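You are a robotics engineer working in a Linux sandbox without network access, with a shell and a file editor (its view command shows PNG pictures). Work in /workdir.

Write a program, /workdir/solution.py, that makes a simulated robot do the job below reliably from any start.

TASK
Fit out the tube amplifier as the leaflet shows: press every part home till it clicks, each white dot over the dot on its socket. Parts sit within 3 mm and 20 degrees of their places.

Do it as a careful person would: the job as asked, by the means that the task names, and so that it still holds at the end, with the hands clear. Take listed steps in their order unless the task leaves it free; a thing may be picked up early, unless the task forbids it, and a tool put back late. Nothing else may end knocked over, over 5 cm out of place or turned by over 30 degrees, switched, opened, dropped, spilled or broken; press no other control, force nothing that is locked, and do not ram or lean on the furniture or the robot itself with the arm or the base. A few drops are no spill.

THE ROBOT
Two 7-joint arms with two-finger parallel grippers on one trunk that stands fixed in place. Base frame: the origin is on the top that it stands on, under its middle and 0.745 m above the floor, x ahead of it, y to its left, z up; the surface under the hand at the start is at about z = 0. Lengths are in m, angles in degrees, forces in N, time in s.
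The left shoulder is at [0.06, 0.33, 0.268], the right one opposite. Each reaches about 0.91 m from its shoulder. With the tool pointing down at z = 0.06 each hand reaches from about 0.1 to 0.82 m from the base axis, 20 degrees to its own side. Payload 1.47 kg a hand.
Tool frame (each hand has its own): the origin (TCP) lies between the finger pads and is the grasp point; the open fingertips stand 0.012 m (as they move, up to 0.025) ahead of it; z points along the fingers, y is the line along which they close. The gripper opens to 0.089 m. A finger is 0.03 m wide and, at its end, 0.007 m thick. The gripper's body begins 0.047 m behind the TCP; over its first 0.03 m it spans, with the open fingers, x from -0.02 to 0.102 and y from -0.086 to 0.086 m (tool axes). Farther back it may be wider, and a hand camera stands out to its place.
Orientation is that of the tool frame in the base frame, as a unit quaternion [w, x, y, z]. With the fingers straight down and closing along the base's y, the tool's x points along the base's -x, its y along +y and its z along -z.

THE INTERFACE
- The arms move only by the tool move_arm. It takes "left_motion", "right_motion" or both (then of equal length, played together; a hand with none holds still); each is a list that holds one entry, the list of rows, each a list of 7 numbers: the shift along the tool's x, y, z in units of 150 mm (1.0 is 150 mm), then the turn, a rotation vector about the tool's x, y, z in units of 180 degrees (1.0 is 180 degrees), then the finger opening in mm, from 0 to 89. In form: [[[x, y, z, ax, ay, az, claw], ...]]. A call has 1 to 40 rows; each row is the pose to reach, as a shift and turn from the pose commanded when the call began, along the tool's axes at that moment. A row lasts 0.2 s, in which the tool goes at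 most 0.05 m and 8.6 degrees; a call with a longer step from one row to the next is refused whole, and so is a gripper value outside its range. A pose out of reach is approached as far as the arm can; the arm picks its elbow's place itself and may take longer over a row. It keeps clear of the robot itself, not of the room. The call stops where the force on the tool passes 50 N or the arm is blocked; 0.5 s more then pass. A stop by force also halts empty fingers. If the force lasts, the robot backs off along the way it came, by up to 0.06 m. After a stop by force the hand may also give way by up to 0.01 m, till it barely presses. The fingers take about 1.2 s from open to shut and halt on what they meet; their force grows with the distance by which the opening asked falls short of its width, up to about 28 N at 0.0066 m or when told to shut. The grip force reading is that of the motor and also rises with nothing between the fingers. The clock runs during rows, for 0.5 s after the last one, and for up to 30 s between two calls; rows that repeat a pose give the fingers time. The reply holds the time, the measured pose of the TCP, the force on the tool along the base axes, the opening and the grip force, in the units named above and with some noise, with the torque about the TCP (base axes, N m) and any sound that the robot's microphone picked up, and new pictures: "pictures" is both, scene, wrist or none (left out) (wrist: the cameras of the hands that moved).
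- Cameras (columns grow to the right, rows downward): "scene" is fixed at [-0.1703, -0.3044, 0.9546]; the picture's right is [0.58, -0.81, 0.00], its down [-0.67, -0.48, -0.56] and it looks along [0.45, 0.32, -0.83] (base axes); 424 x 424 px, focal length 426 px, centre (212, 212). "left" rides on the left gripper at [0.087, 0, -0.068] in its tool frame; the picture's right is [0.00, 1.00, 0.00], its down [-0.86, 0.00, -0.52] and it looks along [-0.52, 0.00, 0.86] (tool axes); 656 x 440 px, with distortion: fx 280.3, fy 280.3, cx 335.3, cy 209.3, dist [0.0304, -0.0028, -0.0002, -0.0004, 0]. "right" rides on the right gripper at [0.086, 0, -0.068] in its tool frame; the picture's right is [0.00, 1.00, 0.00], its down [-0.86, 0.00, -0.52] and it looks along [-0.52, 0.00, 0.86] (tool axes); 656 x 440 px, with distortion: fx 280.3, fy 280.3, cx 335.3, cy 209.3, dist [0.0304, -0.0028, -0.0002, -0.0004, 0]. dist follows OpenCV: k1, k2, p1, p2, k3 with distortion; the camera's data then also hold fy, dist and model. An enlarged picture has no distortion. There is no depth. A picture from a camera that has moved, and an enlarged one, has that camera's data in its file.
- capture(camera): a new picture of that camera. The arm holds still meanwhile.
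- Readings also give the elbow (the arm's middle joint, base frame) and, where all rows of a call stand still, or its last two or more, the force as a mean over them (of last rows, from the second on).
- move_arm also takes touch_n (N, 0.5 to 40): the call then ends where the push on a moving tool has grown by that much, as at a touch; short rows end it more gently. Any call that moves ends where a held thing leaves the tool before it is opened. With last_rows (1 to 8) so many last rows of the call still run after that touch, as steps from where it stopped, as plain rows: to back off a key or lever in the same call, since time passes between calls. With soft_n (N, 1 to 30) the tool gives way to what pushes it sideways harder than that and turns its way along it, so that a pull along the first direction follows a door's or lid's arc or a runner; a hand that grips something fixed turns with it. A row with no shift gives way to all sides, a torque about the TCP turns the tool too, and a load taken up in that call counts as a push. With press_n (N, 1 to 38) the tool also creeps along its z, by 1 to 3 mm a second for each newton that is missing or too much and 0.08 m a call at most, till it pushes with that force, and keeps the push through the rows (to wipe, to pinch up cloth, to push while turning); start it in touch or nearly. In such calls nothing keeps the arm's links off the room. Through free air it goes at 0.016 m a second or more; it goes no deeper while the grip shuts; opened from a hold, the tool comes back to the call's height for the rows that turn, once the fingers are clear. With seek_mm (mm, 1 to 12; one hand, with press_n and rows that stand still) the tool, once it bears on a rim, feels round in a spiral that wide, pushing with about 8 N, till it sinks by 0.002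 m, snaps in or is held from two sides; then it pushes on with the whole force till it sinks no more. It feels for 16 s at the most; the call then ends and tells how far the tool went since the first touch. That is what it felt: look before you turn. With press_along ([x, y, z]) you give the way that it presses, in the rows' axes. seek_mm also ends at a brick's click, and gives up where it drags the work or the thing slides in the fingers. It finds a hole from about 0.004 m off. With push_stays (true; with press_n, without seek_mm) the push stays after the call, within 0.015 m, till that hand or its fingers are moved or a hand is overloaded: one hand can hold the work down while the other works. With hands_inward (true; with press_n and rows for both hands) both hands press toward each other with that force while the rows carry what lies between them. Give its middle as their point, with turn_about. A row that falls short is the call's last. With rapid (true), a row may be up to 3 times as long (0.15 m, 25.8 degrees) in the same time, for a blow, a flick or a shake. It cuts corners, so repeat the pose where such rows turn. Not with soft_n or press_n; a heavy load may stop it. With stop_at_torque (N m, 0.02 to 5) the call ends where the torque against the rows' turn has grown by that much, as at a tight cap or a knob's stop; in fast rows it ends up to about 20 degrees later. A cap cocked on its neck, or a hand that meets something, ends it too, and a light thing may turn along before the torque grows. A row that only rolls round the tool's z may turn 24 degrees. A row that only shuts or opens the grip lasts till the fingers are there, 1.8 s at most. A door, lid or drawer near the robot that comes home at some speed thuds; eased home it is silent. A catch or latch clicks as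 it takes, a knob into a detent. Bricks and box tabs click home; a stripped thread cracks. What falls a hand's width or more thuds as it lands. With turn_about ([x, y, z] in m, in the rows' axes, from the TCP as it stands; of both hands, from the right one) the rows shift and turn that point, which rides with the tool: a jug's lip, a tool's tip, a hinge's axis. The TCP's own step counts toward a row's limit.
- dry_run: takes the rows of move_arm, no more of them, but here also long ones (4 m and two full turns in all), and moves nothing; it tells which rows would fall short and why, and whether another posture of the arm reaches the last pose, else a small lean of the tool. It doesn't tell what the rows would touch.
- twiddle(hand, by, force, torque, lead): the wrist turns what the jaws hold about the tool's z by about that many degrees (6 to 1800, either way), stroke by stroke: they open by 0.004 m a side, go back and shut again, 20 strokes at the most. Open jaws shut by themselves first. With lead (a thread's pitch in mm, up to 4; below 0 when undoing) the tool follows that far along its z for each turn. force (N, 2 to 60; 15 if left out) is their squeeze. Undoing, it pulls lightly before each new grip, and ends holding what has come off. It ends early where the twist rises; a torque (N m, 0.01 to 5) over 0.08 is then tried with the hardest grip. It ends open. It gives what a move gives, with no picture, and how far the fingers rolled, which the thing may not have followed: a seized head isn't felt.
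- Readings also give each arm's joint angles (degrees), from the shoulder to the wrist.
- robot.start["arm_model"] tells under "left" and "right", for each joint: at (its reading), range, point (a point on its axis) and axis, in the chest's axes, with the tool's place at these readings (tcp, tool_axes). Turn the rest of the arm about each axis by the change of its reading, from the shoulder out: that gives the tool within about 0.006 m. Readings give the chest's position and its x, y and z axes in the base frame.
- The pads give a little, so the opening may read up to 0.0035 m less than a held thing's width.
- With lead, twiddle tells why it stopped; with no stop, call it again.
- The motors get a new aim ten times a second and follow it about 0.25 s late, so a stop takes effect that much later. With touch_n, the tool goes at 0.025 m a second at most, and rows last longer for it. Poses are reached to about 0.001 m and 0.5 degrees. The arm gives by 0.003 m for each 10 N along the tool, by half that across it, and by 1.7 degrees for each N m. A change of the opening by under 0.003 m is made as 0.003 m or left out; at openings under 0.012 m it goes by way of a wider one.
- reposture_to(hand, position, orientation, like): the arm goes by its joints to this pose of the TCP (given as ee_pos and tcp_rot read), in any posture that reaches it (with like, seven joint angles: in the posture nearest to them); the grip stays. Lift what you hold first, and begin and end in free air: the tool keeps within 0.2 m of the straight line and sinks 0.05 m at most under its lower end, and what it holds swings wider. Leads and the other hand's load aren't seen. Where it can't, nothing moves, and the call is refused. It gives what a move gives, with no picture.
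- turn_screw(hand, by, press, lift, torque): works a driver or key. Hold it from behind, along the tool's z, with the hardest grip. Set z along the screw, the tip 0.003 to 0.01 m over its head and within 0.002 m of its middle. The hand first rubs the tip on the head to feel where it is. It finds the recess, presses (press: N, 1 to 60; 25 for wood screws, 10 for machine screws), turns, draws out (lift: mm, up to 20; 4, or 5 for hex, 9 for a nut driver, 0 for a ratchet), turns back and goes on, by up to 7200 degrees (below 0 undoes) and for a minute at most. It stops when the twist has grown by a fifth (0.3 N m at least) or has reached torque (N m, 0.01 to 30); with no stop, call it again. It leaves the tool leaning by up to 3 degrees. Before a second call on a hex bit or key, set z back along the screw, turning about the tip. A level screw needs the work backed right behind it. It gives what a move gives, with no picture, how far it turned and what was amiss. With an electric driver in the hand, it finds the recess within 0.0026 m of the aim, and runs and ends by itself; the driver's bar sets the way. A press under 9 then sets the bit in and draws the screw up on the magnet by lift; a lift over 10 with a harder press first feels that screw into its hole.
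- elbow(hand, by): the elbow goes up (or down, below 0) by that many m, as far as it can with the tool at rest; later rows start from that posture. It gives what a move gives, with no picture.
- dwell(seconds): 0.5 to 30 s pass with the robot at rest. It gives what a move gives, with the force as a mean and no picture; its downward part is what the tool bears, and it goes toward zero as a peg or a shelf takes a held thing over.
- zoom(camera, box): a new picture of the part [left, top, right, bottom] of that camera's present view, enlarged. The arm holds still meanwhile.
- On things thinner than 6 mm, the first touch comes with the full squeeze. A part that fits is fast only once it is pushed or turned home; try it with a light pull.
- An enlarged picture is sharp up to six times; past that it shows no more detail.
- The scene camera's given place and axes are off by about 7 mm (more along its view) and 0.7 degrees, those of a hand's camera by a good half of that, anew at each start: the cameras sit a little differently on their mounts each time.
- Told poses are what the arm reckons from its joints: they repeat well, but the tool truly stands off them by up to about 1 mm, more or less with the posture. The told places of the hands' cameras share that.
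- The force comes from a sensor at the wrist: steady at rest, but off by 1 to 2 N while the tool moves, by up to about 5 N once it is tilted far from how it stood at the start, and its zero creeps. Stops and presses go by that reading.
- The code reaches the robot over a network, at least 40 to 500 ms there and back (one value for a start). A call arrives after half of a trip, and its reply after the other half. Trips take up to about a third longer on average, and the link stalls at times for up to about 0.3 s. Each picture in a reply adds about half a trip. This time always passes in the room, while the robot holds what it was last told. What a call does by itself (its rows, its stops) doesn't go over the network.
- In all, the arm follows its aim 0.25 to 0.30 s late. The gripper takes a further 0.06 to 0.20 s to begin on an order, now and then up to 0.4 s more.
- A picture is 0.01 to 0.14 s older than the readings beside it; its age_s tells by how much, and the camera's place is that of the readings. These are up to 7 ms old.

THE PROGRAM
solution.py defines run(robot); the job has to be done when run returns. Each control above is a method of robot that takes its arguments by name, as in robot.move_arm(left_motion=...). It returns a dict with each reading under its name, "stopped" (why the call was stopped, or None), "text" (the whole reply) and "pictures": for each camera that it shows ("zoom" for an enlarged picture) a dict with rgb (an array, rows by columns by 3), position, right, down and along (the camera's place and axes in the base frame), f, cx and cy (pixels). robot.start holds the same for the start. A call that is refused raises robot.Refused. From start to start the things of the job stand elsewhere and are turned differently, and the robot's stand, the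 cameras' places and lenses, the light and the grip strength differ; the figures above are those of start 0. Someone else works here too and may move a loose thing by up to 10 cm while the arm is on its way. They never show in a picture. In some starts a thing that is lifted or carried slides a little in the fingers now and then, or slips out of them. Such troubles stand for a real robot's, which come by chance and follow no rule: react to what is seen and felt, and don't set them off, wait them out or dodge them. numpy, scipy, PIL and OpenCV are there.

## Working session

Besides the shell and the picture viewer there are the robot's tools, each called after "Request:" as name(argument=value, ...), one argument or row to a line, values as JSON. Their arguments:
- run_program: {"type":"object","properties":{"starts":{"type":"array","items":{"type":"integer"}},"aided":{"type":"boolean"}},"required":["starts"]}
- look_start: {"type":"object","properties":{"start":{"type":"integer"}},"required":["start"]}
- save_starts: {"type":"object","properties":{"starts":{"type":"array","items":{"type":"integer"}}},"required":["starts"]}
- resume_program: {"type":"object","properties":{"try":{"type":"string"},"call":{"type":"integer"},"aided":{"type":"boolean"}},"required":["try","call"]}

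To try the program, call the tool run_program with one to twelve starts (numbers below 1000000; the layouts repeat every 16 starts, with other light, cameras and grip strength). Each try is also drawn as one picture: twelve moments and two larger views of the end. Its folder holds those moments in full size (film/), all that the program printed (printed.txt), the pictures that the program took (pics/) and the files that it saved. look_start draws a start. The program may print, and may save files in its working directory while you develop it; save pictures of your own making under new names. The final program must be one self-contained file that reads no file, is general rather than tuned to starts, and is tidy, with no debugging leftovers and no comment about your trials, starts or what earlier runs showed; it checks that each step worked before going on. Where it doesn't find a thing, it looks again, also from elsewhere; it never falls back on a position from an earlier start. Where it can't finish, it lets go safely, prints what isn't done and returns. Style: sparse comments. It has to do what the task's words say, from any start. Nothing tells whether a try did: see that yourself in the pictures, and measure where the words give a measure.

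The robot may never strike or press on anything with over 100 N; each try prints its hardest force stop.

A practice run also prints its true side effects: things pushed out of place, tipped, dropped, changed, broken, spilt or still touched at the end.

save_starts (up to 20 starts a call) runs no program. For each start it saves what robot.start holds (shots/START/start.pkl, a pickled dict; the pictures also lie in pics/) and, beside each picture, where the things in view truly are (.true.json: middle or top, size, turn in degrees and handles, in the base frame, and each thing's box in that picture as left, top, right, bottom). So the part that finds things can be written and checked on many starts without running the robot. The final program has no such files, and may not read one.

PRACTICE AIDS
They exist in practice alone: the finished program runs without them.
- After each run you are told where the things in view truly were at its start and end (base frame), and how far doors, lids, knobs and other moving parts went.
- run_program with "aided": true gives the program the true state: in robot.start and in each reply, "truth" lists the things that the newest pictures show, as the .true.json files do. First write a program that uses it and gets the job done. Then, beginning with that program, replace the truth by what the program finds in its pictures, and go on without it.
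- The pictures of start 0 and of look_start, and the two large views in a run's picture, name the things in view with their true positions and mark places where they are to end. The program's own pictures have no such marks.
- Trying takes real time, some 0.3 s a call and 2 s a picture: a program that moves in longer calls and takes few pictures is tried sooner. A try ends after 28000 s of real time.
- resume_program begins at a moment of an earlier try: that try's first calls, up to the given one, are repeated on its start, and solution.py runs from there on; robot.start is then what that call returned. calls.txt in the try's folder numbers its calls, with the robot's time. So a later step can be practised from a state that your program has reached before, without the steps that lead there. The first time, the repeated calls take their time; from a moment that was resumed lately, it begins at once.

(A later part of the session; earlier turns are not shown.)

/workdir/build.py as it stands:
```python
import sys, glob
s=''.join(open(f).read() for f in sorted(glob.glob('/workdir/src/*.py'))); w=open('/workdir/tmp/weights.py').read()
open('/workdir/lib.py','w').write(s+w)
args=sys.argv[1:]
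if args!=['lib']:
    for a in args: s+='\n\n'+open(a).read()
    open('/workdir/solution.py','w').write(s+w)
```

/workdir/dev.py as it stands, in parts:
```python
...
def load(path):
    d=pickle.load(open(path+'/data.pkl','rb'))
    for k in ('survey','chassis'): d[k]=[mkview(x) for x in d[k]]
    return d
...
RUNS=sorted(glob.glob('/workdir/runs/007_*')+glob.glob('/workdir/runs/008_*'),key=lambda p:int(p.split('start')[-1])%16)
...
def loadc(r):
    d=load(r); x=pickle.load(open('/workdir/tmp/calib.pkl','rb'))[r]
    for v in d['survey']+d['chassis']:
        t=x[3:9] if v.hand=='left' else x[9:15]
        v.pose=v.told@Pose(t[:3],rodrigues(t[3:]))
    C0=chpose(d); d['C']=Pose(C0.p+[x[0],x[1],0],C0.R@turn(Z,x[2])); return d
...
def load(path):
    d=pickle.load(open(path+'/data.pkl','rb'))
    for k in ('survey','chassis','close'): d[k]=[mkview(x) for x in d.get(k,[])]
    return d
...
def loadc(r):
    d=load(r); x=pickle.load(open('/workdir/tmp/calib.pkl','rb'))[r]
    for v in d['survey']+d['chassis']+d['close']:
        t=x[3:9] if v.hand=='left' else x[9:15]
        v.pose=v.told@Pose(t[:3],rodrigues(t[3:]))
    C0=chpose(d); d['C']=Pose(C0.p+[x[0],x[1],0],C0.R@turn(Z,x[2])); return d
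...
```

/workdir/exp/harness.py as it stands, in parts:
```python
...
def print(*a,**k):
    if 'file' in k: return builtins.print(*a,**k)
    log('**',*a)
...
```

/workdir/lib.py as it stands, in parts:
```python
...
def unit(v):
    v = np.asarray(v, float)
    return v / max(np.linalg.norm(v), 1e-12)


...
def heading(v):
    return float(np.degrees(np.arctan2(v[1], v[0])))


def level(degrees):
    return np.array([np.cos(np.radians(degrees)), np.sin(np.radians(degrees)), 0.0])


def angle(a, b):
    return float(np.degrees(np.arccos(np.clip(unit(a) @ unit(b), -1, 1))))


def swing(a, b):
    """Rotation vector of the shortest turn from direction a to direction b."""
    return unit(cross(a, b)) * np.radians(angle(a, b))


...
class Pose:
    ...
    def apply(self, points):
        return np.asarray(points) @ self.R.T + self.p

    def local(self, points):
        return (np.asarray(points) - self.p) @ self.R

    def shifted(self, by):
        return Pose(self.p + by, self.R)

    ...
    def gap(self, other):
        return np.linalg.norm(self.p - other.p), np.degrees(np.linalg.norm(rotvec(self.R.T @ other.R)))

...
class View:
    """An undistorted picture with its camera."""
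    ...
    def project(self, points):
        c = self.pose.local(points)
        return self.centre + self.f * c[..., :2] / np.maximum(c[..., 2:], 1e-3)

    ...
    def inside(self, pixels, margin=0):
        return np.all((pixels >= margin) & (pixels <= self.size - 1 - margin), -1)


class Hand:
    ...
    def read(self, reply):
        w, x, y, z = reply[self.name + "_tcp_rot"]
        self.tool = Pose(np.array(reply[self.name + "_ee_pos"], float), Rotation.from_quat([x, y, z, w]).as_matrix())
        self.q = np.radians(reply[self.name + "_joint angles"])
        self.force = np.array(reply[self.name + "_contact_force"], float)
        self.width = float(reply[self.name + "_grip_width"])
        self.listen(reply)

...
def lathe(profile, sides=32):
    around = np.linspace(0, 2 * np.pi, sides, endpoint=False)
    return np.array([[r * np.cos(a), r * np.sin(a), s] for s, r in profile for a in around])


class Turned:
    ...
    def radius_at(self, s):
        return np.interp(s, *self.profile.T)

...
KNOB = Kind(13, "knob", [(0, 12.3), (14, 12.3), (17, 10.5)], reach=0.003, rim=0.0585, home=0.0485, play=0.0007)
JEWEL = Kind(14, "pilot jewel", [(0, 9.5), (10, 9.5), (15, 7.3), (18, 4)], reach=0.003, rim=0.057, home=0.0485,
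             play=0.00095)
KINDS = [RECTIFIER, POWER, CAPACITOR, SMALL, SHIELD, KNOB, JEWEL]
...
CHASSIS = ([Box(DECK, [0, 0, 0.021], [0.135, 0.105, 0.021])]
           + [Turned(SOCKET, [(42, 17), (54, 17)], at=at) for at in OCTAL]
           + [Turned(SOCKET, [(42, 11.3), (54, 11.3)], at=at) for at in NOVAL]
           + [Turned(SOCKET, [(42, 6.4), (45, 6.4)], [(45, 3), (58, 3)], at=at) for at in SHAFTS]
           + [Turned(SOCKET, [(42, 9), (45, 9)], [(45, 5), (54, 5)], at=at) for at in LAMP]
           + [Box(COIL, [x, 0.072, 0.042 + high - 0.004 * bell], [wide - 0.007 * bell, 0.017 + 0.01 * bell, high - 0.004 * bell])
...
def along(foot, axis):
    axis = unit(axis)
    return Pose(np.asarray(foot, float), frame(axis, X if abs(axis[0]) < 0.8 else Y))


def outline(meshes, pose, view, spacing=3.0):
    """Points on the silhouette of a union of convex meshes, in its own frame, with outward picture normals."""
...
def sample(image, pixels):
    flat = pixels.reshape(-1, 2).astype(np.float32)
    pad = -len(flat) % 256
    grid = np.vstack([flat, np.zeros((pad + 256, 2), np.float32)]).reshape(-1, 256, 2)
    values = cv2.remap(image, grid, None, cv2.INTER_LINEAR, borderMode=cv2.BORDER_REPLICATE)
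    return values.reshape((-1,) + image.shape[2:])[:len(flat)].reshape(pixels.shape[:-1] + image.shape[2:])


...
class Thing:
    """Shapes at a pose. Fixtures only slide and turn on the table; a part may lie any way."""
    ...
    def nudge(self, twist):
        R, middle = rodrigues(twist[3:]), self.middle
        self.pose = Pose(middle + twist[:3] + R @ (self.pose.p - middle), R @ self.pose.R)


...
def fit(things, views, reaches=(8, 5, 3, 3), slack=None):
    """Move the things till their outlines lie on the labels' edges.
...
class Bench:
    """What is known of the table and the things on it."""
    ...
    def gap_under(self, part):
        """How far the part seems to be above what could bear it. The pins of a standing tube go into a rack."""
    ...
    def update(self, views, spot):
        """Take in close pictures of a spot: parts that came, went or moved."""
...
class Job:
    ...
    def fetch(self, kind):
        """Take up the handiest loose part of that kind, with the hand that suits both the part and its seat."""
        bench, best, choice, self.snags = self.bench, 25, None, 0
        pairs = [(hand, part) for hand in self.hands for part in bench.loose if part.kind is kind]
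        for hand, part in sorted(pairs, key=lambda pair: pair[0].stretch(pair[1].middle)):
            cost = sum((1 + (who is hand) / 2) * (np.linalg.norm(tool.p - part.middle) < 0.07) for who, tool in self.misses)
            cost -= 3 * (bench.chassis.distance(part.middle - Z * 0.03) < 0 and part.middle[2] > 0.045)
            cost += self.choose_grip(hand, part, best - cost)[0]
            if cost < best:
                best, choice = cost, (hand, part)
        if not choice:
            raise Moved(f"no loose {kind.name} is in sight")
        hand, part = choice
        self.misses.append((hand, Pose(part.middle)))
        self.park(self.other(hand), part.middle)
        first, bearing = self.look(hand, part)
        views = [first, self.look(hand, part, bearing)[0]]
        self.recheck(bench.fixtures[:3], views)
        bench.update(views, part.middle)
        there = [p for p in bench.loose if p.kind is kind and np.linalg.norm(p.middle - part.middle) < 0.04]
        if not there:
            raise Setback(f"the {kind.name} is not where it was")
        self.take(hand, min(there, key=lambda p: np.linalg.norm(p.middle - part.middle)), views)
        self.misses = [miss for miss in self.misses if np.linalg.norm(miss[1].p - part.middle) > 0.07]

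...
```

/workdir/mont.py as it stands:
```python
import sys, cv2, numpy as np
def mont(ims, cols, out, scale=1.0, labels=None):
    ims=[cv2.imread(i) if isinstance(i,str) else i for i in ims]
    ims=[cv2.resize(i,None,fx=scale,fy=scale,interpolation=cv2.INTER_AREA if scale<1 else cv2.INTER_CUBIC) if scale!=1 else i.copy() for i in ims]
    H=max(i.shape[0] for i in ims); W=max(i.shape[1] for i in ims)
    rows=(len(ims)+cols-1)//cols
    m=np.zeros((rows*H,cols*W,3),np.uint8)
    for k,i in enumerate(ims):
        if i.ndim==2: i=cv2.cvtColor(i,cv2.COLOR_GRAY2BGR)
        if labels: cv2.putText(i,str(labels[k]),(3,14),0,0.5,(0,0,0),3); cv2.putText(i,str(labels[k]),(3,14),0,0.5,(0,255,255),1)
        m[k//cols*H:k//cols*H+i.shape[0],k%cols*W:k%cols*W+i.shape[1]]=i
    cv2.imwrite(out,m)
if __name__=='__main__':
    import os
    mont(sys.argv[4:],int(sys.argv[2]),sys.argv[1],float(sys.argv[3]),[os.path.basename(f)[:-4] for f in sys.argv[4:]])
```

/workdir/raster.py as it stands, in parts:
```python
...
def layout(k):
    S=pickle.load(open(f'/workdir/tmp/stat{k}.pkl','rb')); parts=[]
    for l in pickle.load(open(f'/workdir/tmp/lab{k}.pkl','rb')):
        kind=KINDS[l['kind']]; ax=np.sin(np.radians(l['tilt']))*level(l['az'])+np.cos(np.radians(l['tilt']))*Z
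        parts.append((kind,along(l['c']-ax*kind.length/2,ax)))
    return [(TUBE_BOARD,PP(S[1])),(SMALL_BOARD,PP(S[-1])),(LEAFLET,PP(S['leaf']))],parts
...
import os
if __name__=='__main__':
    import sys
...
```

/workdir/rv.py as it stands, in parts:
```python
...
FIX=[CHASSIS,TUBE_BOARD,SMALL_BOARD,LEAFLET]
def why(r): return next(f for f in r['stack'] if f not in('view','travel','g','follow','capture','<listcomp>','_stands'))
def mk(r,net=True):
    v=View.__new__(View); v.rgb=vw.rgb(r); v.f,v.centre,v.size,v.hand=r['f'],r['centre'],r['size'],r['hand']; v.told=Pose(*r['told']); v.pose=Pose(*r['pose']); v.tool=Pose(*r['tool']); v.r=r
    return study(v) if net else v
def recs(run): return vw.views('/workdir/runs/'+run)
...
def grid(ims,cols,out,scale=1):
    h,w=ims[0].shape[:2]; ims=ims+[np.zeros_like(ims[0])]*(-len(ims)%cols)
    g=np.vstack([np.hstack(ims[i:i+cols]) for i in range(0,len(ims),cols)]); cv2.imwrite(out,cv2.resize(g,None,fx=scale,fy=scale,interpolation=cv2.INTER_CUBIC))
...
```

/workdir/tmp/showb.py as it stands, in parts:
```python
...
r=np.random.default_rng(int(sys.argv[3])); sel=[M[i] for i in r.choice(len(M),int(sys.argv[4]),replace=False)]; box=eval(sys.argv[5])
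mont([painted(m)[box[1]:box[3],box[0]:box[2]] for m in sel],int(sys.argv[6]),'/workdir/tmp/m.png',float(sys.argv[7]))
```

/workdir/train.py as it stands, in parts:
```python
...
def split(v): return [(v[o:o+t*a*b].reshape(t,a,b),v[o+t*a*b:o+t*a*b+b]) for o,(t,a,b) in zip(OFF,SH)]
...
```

```bash
cd /workdir && export OMP_NUM_THREADS=1 && cat > track.py <<'E'
"""placements in the data-collection runs, refitted -> runs/X/placed.pkl"""
from raster import *
from rv import *
class Fixed(Thing):
    def freedom(self): return Thing.freedom(self)*.02
def calibrated(run,R):
    n=int(run.split('start')[-1]); fx,labs=layout(n%16); C=loadc(RUNS[n%16])['C']
    S=[mk(r) for r in R if why(r)=='sweep'][:18]
    for v in S: v.pose=v.told
    ch=Thing(CHASSIS,C); things=[ch]+[Fixed(s,P) for s,P in fx]+[Fixed([k],P) for k,P in labs]
    trim=fit(things,S,(16,10,6,4,3),slack=(.006,.012))
    return trim,fx+[(CHASSIS,ch.pose)],labs
def placements(R):
    live={}; out=[]
    for i,r in enumerate(R):
        now={}
        for l,P,id_,doubt,fresh in r.get('known',[]):
            P=Pose(*P); p=live.get((l,id_))
            if p and (p['fresh']==0 and p['P'].gap(P)[0]>.002 or fresh==1 and p['P'].gap(P)[0]>1e-6 or fresh==1 and p['fresh']!=1): p=None
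            if not p: p=dict(kind=KINDS[l-8],a=i,laid=why(r)=='lay',doubt=doubt,P0=P); out.append(p)
            p.update(b=i,P=P,fresh=fresh); now[l,id_]=p
        live=now
    return out
def close(p,R,trim):
    m=p['P'].apply(Z*p['kind'].length/2); out=[]
    for i in range(p['a'],p['b']+1):
        v=View.__new__(View); r=R[i]; v.f,v.centre,v.size=r['f'],r['centre'],r['size']; v.pose=Pose(*r['told'])@trim[r['hand']]
        if v.pose.local(m)[2]>.05 and v.inside(v.project(m),25): out.append((np.linalg.norm(v.pose.p-m),i))
    return [i for d,i in sorted(out)]
if __name__=='__main__':
  for run in sys.argv[1:]:
    R=recs(run); trim,fx,_=calibrated(run,R); Pl=placements(R); V={}; ims=[]; B=Bench([]); B.fixtures=[Thing(s,P) for s,P in (fx[3],fx[0],fx[1])]
    def view(i):
        if i not in V:
            v=V[i]=mk(R[i]); v.pose=v.told@trim[v.hand]
            fit([Fixed(s,P) for s,P in fx]+[Fixed([q['kind']],q['P']) for q in Pl if q['a']<=i<=q['b'] and q['fresh']==0],[v],(4,3),slack=(.0005,.001))
        return V[i]
    for j,p in enumerate(Pl):
        if p['a']==0: continue
        k=p['kind']; idx=close(p,R,trim)[:10]; vs=[view(i) for i in idx]; t=Thing([k],p['P'])
        if not vs: p['bad']=True; continue
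        if p['fresh']:
            fit([t],vs,(10,8,5,3)); p['free']=t.tilt
            if not k.waists and t.tilt<20: t.nudge(np.r_[0,0,0,swing(t.pose.axis,Z)])
            if k is KNOB and 72<t.tilt<105: t.nudge(np.r_[0,0,0,swing(t.pose.axis,level(heading(t.pose.axis))+Z*.052)])
            p['P']=t.pose
        s=Fixed([k],p['P']); fit([s],vs,(4,)); p['support']=s.support
        print(run[-6:],j,k.name[:5],'fresh',p['fresh'],'n',len(vs),'tilt',round(t.tilt),round(p.get('free',-1)),'gap %.1f'%(1000*B.gap_under(t)),'sup %.2f'%s.support,'moved %.0f %.0f'%(1000*p['P0'].gap(p['P'])[0],angle(p['P0'].axis,p['P'].axis)))
        row=[]
        for v in [vs[0],vs[min(2,len(vs)-1)],vs[min(4,len(vs)-1)]]:
            u=v.project(t.middle); sc=120/(v.f*(k.length+.03)/np.linalg.norm(v.pose.p-t.middle)); M=np.c_[np.eye(2)*sc,60-sc*u]
            im=cv2.warpAffine(np.ascontiguousarray(v.rgb[...,::-1]),M,(120,120),flags=cv2.INTER_CUBIC)
            for q in v.project(t.pose.apply(outline(k.meshes,t.pose,v,4)[0])): im[tuple(np.clip(sc*q+M[:,2],0,119).round().astype(int)[::-1])]=(0,255,0)
            e=(sc*v.project(t.pose.apply([[0,0,k.length],[0,0,k.length+.008]]))+M[:,2]).astype(int); cv2.line(im,tuple(e[0].tolist()),tuple(e[1].tolist()),(255,255,0),1); row.append(im)
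        im=np.hstack(row); cv2.putText(im,f"{j} f{p['fresh']} {t.tilt:.0f}",(2,12),0,.45,(0,0,255),1); p['im']=im
    pickle.dump(dict(trim={h:(t.p,t.R) for h,t in trim.items()},fx=[(FIX.index(s),(P.p,P.R)) for s,P in fx],
        placed=[dict(p,kind=p['kind'].label,P=(p['P'].p,p['P'].R),P0=None) for p in Pl]),open(f'/workdir/runs/{run}/placed.pkl','wb'))
E
python3 build.py lib; (python3 track.py 033_start116 033_start99 033_start105 033_start120 032_start100 032_start96 > tmp/tr1.log 2>&1 &) ; time python3 track.py 033_start97 033_start110 033_start107 033_start102 032_start104 > tmp/tr2.log 2>&1; sleep 20; cat tmp/tr1.log tmp/tr2.log | grep -v "fresh 0" | cut -c1-100
```

```text
art116 17 knob fresh 2 n 10 tilt 87 83 gap -0.6 sup 0.91 moved 5 17
art116 19 pilot fresh 2 n 6 tilt 68 68 gap -4.0 sup 0.91 moved 5 2
art116 20 pilot fresh 2 n 10 tilt 89 89 gap -0.7 sup 0.87 moved 8 3
art116 23 pilot fresh 2 n 10 tilt 84 84 gap -1.4 sup 0.84 moved 3 7
art116 27 knob fresh 2 n 10 tilt 87 89 gap -1.1 sup 0.97 moved 12 3
art116 28 pilot fresh 2 n 9 tilt 86 86 gap -1.4 sup 0.94 moved 2 5
art116 30 pilot fresh 2 n 6 tilt 0 10 gap 0.3 sup 0.96 moved 8 20
art116 31 pilot fresh 2 n 6 tilt 65 65 gap -4.5 sup 0.93 moved 5 5
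art116 32 pilot fresh 2 n 10 tilt 0 6 gap -0.4 sup 0.76 moved 10 20
art116 34 knob fresh 2 n 5 tilt 87 84 gap -0.9 sup 0.99 moved 3 3
art116 35 knob fresh 2 n 10 tilt 87 86 gap -1.2 sup 0.84 moved 7 14
art116 40 knob fresh 2 n 10 tilt 87 85 gap -0.8 sup 0.94 moved 3 3
art116 42 pilot fresh 1 n 6 tilt 79 79 gap -4.1 sup 0.92 moved 7 11
tart99 17 pilot fresh 2 n 10 tilt 90 90 gap -0.8 sup 0.95 moved 1 11
tart99 21 pilot fresh 2 n 9 tilt 86 86 gap -1.7 sup 0.94 moved 3 4
tart99 22 knob fresh 2 n 10 tilt 87 86 gap -0.8 sup 0.85 moved 5 3
tart99 23 pilot fresh 2 n 10 tilt 81 81 gap -2.0 sup 0.84 moved 6 10
tart99 26 knob fresh 2 n 10 tilt 87 86 gap -1.0 sup 0.92 moved 3 3
tart99 27 pilot fresh 2 n 6 tilt 81 81 gap -4.5 sup 0.90 moved 5 12
tart99 28 pilot fresh 2 n 10 tilt 0 11 gap 0.3 sup 0.91 moved 10 20
tart99 29 knob fresh 2 n 10 tilt 87 86 gap -0.7 sup 0.84 moved 6 13
tart99 31 pilot fresh 2 n 10 tilt 83 83 gap -2.3 sup 0.75 moved 11 13
tart99 33 knob fresh 2 n 10 tilt 87 86 gap -0.5 sup 0.94 moved 5 4
tart99 34 pilot fresh 2 n 10 tilt 79 79 gap 0.9 sup 0.80 moved 7 15
tart99 35 knob fresh 2 n 10 tilt 87 87 gap -1.1 sup 0.88 moved 3 4
tart99 37 pilot fresh 2 n 10 tilt 81 81 gap 0.8 sup 0.61 moved 2 13
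tart99 39 pilot fresh 2 n 10 tilt 85 85 gap 1.7 sup 0.69 moved 4 12
tart99 42 pilot fresh 2 n 10 tilt 79 79 gap -0.4 sup 0.39 moved 2 11
tart99 43 knob fresh 1 n 10 tilt 0 2 gap 1.0 sup 0.96 moved 8 20
art105 18 knob fresh 2 n 10 tilt 87 84 gap -1.0 sup 0.93 moved 5 17
art105 23 pilot fresh 2 n 6 tilt 82 82 gap -2.1 sup 0.92 moved 3 14
art105 24 pilot fresh 2 n 6 tilt 0 4 gap 0.4 sup 0.98 moved 9 20
art105 25 pilot fresh 2 n 6 tilt 0 5 gap -0.3 sup 0.98 moved 1 0
art105 26 pilot fresh 2 n 6 tilt 74 74 gap -4.7 sup 0.88 moved 6 7
art105 27 pilot fresh 2 n 10 tilt 86 86 gap -1.7 sup 0.93 moved 10 5
art105 29 knob fresh 1 n 8 tilt 87 103 gap 1.1 sup 0.05 moved 5 13
art105 31 pilot fresh 2 n 10 tilt 81 81 gap -2.3 sup 0.92 moved 4 9
art105 33 pilot fresh 2 n 10 tilt 86 86 gap -1.7 sup 0.94 moved 4 4
art105 36 pilot fresh 2 n 6 tilt 74 74 gap -1.9 sup 0.95 moved 3 15
art105 37 pilot fresh 1 n 10 tilt 42 42 gap -1.6 sup 0.58 moved 5 25
Traceback (most recent call last):
  File "/workdir/track.py", line 32, in <module>
    R=recs(run); trim,fx,_=calibrated(run,R); Pl=placements(R); V={}; ims=[]; B=Bench([]); B.fixture
                                                 ~~~~~~~~~~^^^
  File "/workdir/track.py", line 17, in placements
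    for l,P,id_,doubt,fresh in r.get('known',[]):
        ^^^^^^^^^^^^^^^^^^^
ValueError: not enough values to unpack (expected 5, got 4)
tart97 22 pilot fresh 2 n 10 tilt 54 54 gap -3.1 sup 0.90 moved 13 22
tart97 26 pilot fresh 2 n 10 tilt 80 80 gap -2.9 sup 0.60 moved 12 13
tart97 28 knob fresh 2 n 6 tilt 87 83 gap -0.8 sup 0.95 moved 2 3
tart97 30 pilot fresh 2 n 9 tilt 0 8 gap 2.6 sup 0.85 moved 4 20
tart97 31 pilot fresh 2 n 10 tilt 0 1 gap 3.2 sup 0.78 moved 3 0
tart97 43 pilot fresh 1 n 9 tilt 100 100 gap -2.1 sup 0.88 moved 2 12
art110 27 knob fresh 2 n 6 tilt 87 90 gap -2.3 sup 0.99 moved 4 3
art110 28 knob fresh 2 n 6 tilt 87 88 gap -1.8 sup 0.92 moved 3 4
art110 33 knob fresh 2 n 6 tilt 87 87 gap 0.1 sup 0.86 moved 2 3
art110 36 knob fresh 2 n 10 tilt 87 86 gap -0.1 sup 0.84 moved 3 3
art110 39 knob fresh 2 n 6 tilt 87 86 gap -0.9 sup 0.99 moved 4 3
art110 40 knob fresh 2 n 6 tilt 87 85 gap -0.6 sup 0.93 moved 2 4
art110 41 knob fresh 1 n 3 tilt 87 87 gap -2.3 sup 0.98 moved 4 5
Traceback (most recent call last):
  File "/workdir/track.py", line 32, in <module>
    R=recs(run); trim,fx,_=calibrated(run,R); Pl=placements(R); V={}; ims=[]; B=Bench([]); B.fixture
                                                 ~~~~~~~~~~^^^
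  File "/workdir/track.py", line 17, in placements
    for l,P,id_,doubt,fresh in r.get('known',[]):
        ^^^^^^^^^^^^^^^^^^^
ValueError: not enough values to unpack (expected 5, got 4)
real	1m19.993s
user	1m14.826s
sys	0m3.986s
```

```bash
cd /workdir && export OMP_NUM_THREADS=1 && cat > tmp/pm.py <<'E'
import sys; sys.path.insert(0,'/workdir')
from rv import *
sel=eval('lambda p:'+sys.argv[1]); ims=[]
for run in sys.argv[2:]:
    for p in pickle.load(open(f'/workdir/runs/033_start{run}/placed.pkl','rb'))['placed']:
        if 'im' in p and sel(p): im=p['im'].copy(); cv2.putText(im,run,(125,12),0,.45,(0,0,255),1); ims.append(im)
print(len(ims)); grid(ims,4,'/workdir/tmp/m.png',1.1)
E
python3 tmp/pm.py "p['kind']==14" 116 99 105 97 110
```

```text
33
```

View /workdir/tmp/m.png

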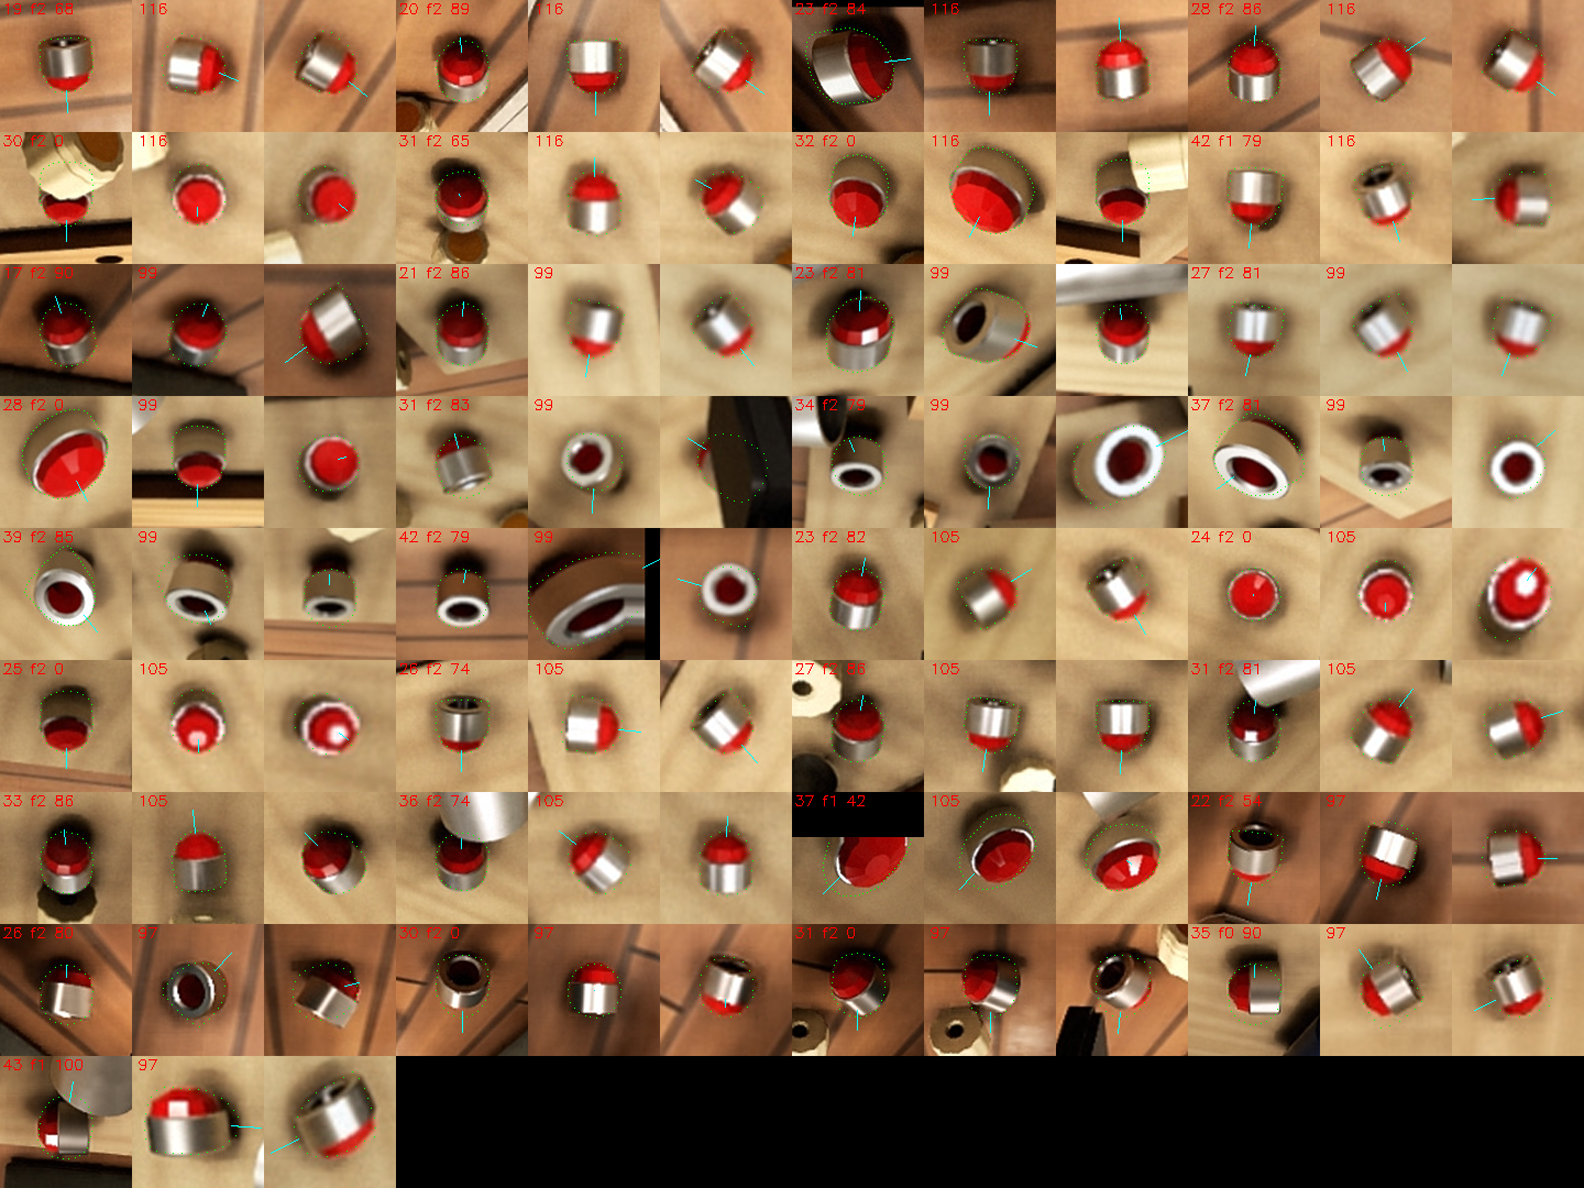

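```bash
cd /workdir && export OMP_NUM_THREADS=1 && python3 - <<'E'
s=open('track.py').read()
s=s.replace("""            p['P']=t.pose
""","""            if k is JEWEL: red_fit(t,vs,B)
            p['P']=t.pose
""").replace("if __name__==","""class Slide(Thing):
    def freedom(self): return np.eye(6)[:,:3]*[.005,.005,.0007]
def red_fit(t,vs,B):
    pts=lathe([(s,JEWEL.radius_at(s)*.96) for s in np.arange(.001,.018,.0015)]+[(.018,.002)],24)-Z*.009; want=np.where(pts[:,2]>.0015,1.,-1.)*(np.abs(pts[:,2]-.001)>.001)
    nrm=pts*[1,1,0]+Z*np.maximum(pts[:,2:]-.001,0)*1.2; nrm/=np.linalg.norm(nrm,axis=1,keepdims=True)
    ring=lathe([(0,.0075)],24)-Z*.009; pts=np.vstack([pts,ring]); nrm=np.vstack([nrm,0*ring-Z]); want=np.r_[want,-2*np.ones(24)]
    reds=[cv2.GaussianBlur(np.float32(v.rgb[...,0]>2.6*(v.rgb[...,1:].max(-1)+3.)),(0,0),.7) for v in vs]
    for it in range(2):
        m=t.middle; best=[]
        for tilt,az in [(0,0),(180,0)]+[(90,a) for a in range(0,360,3)]+[(tl,a) for tl in(120,135,150,165) for a in range(0,360,8)]:
            ax=np.sin(np.radians(tilt))*level(az)+np.cos(np.radians(tilt))*Z; R=along(m,ax).R; P=m+pts@R.T; N=nrm@R.T; sc=0
            for v,red in zip(vs,reds):
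                w=np.maximum(N@unit(v.pose.p-m),0); sc+=np.sum(w*want*(sample(red,v.project(P))-.4))
            best.append((sc+(0 if tilt in(0,90,180) else -.04*abs(sc)),tilt,az,ax))
        sc,tilt,az,ax=max(best,key=lambda b:b[0]); s=Slide([JEWEL],along(m-ax*.009,ax)); s.pose=s.pose.shifted(-Z*B.gap_under(s)); fit([s],vs,(5,3,3)); t.pose=s.pose
if __name__==""")
open('track.py','w').write(s)
E
(python3 track.py 033_start116 033_start99 > tmp/tr1.log 2>&1 &) ; python3 track.py 033_start97 033_start105 > tmp/tr2.log 2>&1; sleep 15; tail -3 tmp/tr1.log; python3 tmp/pm.py "p['kind']==14" 116 99 105 97 110
```

```text
tart99 43 knob fresh 1 n 10 tilt 0 2 gap 1.0 sup 0.96 moved 8 20
tart99 44 knob fresh 0 n 6 tilt 87 -1 gap -0.7 sup 0.98 moved 0 0
tart99 45 knob fresh 0 n 1 tilt 87 -1 gap -0.7 sup 0.82 moved 0 0
33
```

View /workdir/tmp/m.png

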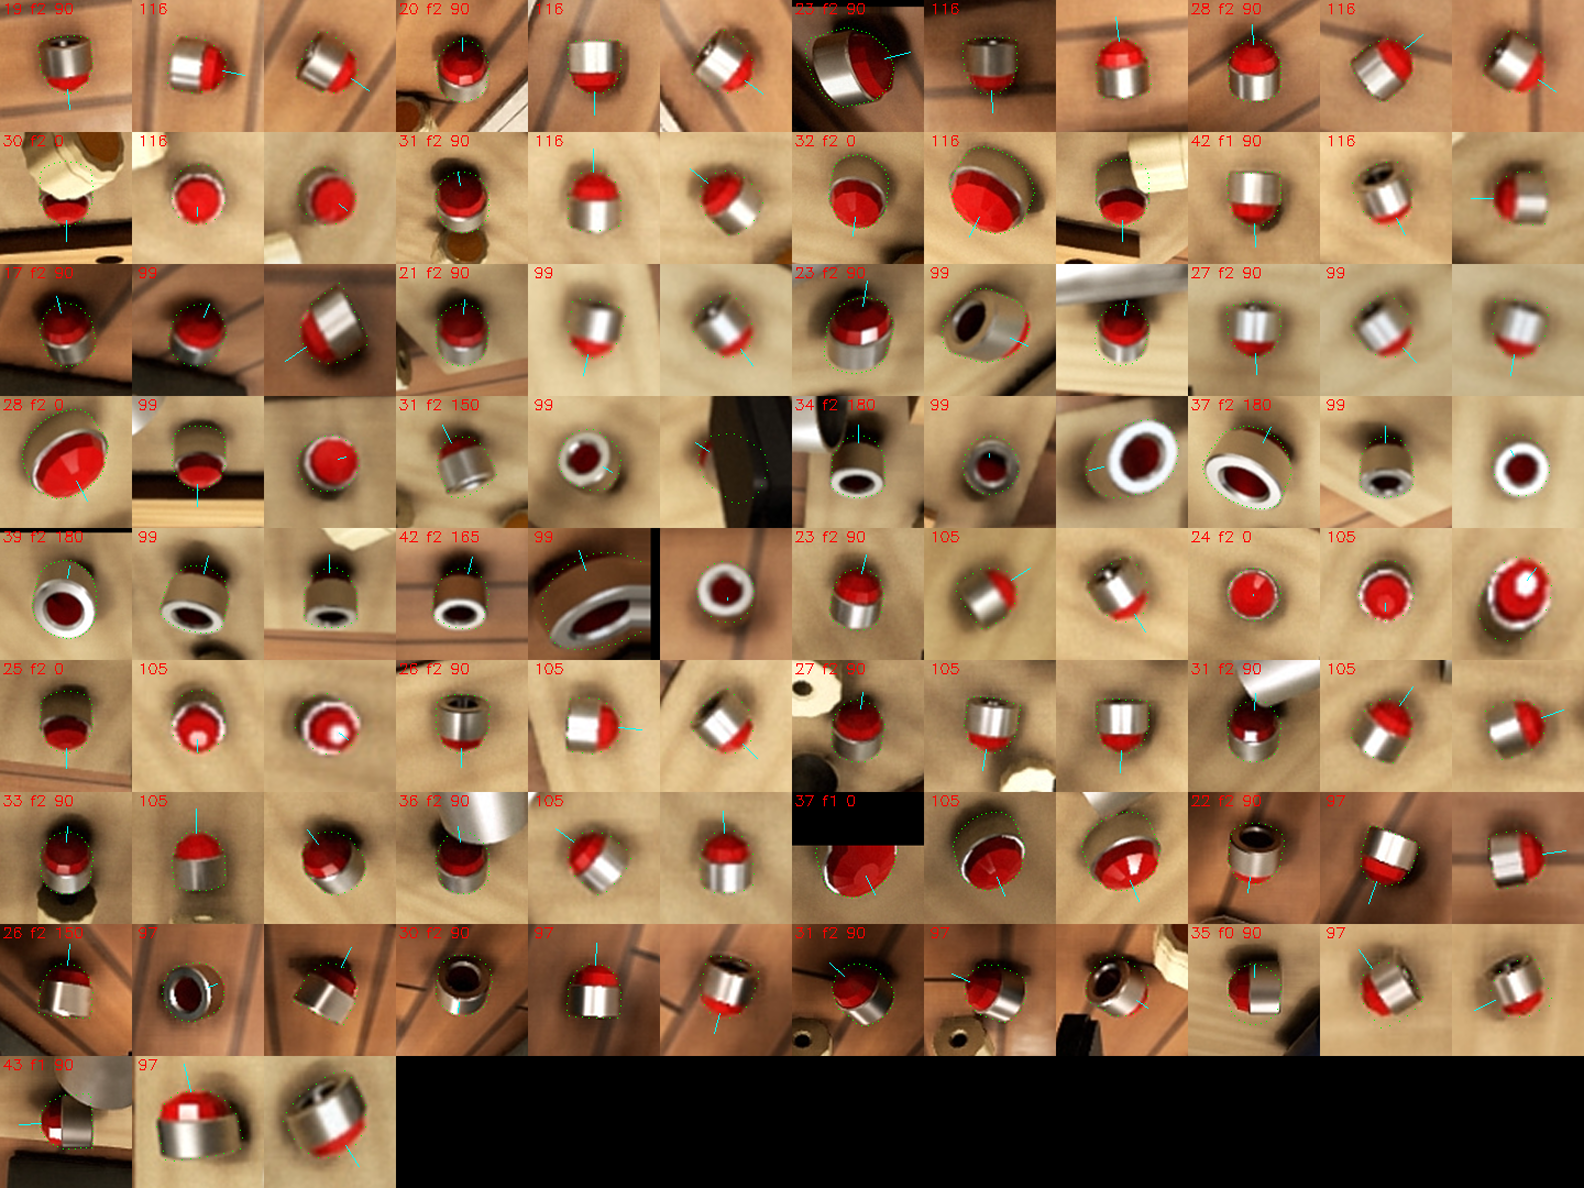

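```bash
cd /workdir && export OMP_NUM_THREADS=1 && sed -i 's/        if p\[.fresh.\]:/        if p["fresh"] or k is JEWEL:/' track.py && python3 track.py 033_start97 > tmp/tr2.log 2>&1; cat > tmp/pm.py <<'E'
import sys; sys.path.insert(0,'/workdir')
from rv import *
sel=eval('lambda p:'+sys.argv[1]); ims=[]
for run in sys.argv[2:]:
    for p in pickle.load(open(f'/workdir/runs/033_start{run}/placed.pkl','rb'))['placed']:
        if 'im' in p and sel(p): im=p['im'][:,:240].copy(); cv2.putText(im,run,(125,12),0,.45,(0,0,255),1); ims.append(im)
print(len(ims)); grid(ims,8,'/workdir/tmp/m.png',.9)
E
python3 tmp/pm.py "p['kind']==13" 116 99 105 97 110
```

```text
98
```

View /workdir/tmp/m.png

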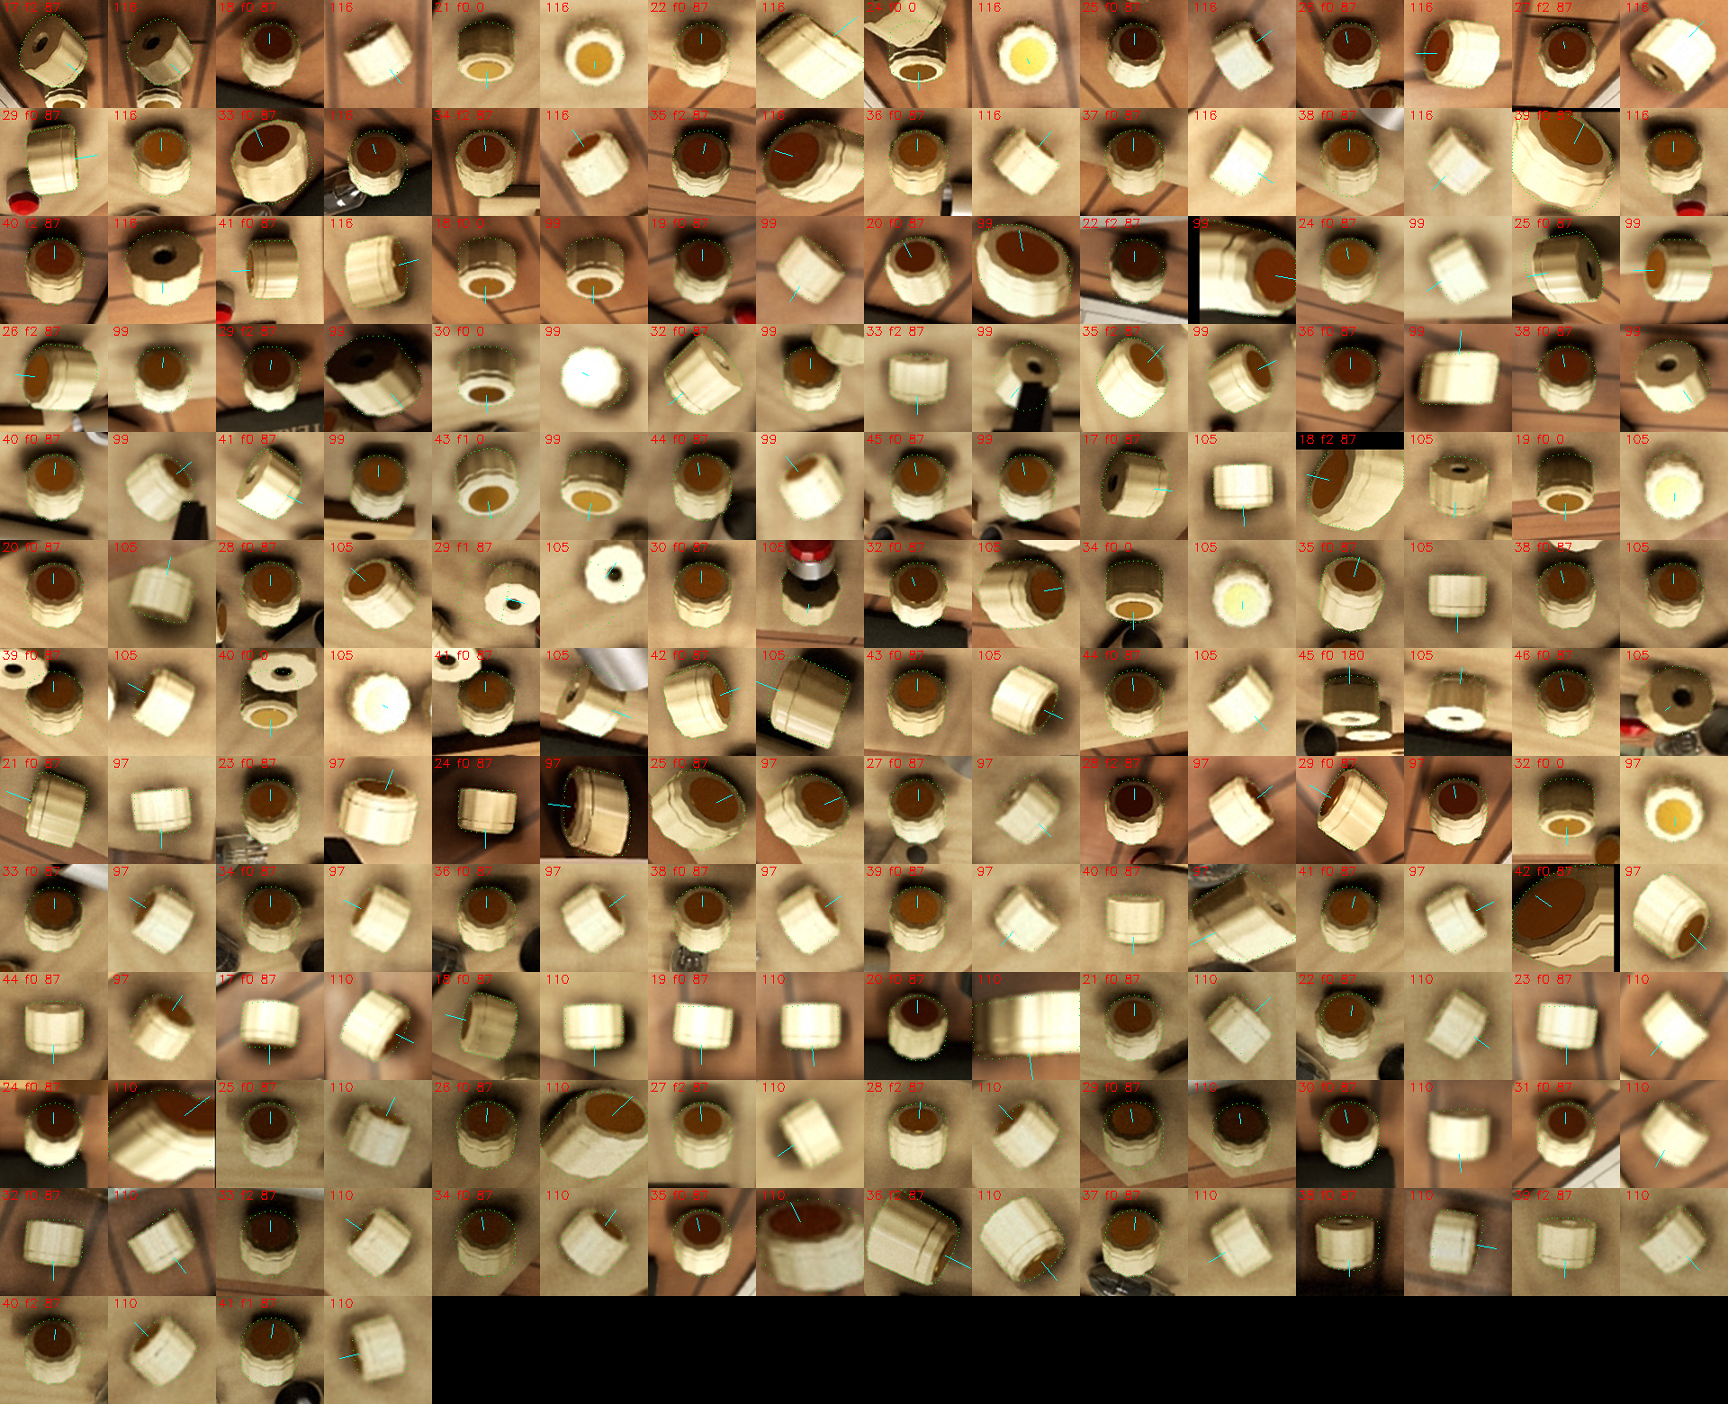

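```bash
cd /workdir && export OMP_NUM_THREADS=1 && cat > tmp/pm2.py <<'E'
import sys; sys.path.insert(0,'/workdir')
from rv import *
ims=[]
for run in sys.argv[1:]:
    for p in pickle.load(open(f'/workdir/runs/033_start{run}/placed.pkl','rb'))['placed']:
        if 'im' in p and p['kind']==12: im=p['im'].copy(); cv2.putText(im,run+('D' if p['doubt'] else ''),(125,12),0,.45,(0,0,255),1); ims.append(im)
print(len(ims)); grid(ims,4,'/workdir/tmp/m.png',1.15)
E
python3 tmp/pm2.py 120 107 102; grep -c . runs/033_start120/log.txt; grep -E "oracle|lost|not in|\*\*" runs/033_start{120,107,102}/log.txt | cut -c10-130 | head -70
```

```text
48
441
start120/log.txt:[100 146s]     oracle shield moved 5 tilt 90->90 az 0
start120/log.txt:[130 190s]     oracle small tube moved 6 tilt 90->90 az -1
start120/log.txt:[190 279s]     oracle shield moved 4 tilt 90->90 az 0
start120/log.txt:[246 375s] ** no spot
start120/log.txt:[246 375s] ** no spot
start120/log.txt:[246 375s] ** no spot
start120/log.txt:[246 375s] ** no spot
start120/log.txt:[246 375s] ** no spot
start120/log.txt:[246 375s] ** no spot
start120/log.txt:[246 375s] ** no spot
start120/log.txt:[246 375s] ** no spot
start120/log.txt:[246 375s] ** no spot
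start120/log.txt:[246 375s] ** no spot
start120/log.txt:[246 375s] ** no spot
start120/log.txt:[246 375s] ** no spot
start120/log.txt:[246 375s] ** no spot
start120/log.txt:[246 375s] ** no spot
start120/log.txt:[246 375s] ** no spot
start120/log.txt:[246 375s] ** no spot
start120/log.txt:[246 375s] ** no spot
start120/log.txt:[246 375s] ** no spot
start120/log.txt:[246 375s] ** no spot
start120/log.txt:[246 375s] ** no spot
start120/log.txt:[246 375s] ** no spot
start120/log.txt:[246 375s] ** no spot
start120/log.txt:[246 375s] ** no spot
start120/log.txt:[246 375s] ** no spot
start120/log.txt:[254 404s]     oracle shield moved 2 tilt 90->90 az 0
start120/log.txt:[314 505s]     oracle shield moved 7 tilt 90->90 az 0
start120/log.txt:[335 536s] ** no spot
start120/log.txt:[336 538s] ** no spot
start120/log.txt:[337 541s] ** no spot
start120/log.txt:[347 556s]     oracle shield moved 4 tilt 90->90 az -0
start120/log.txt:[372 591s] ** no spot
start120/log.txt:[373 593s] ** no spot
start120/log.txt:[374 596s] ** no spot
start120/log.txt:[375 599s] ** no spot
start120/log.txt:[376 601s] ** no spot
start120/log.txt:[376 601s] ** no spot
start120/log.txt:[376 601s] ** no spot
start120/log.txt:[376 601s] ** no spot
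start120/log.txt:[376 601s] ** no spot
start120/log.txt:[376 601s] ** no spot
start120/log.txt:[376 601s] ** no spot
start120/log.txt:[376 601s] ** no spot
start120/log.txt:[376 601s] ** no spot
start120/log.txt:[376 601s] ** no spot
start120/log.txt:[376 601s] ** no spot
start120/log.txt:[376 601s] ** no spot
start120/log.txt:[376 601s] ** no spot
start120/log.txt:[376 601s] ** no spot
start120/log.txt:[376 601s] ** no spot
start120/log.txt:[376 601s] ** no spot
start120/log.txt:[376 601s] ** no spot
start120/log.txt:[376 601s] ** no spot
start120/log.txt:[376 601s] ** no spot
start120/log.txt:[376 601s] ** no spot
start120/log.txt:[376 601s] ** no spot
start120/log.txt:[376 601s] ** no spot
start120/log.txt:[376 601s] ** no spot
start120/log.txt:[376 601s] ** no spot
start120/log.txt:[376 601s] ** no spot
start120/log.txt:[376 601s] ** no spot
start120/log.txt:[376 601s] ** no spot
start120/log.txt:[376 601s] ** no spot
start120/log.txt:[385 630s]     oracle shield moved 5 tilt 90->90 az -0
start120/log.txt:[416 682s]     oracle shield moved 3 tilt 90->90 az -0
start120/log.txt:[435 713s] ** no spot
start120/log.txt:[445 731s]     oracle shield moved 1 tilt 90->90 az 0
start120/log.txt:[464 758s] ** no spot
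```

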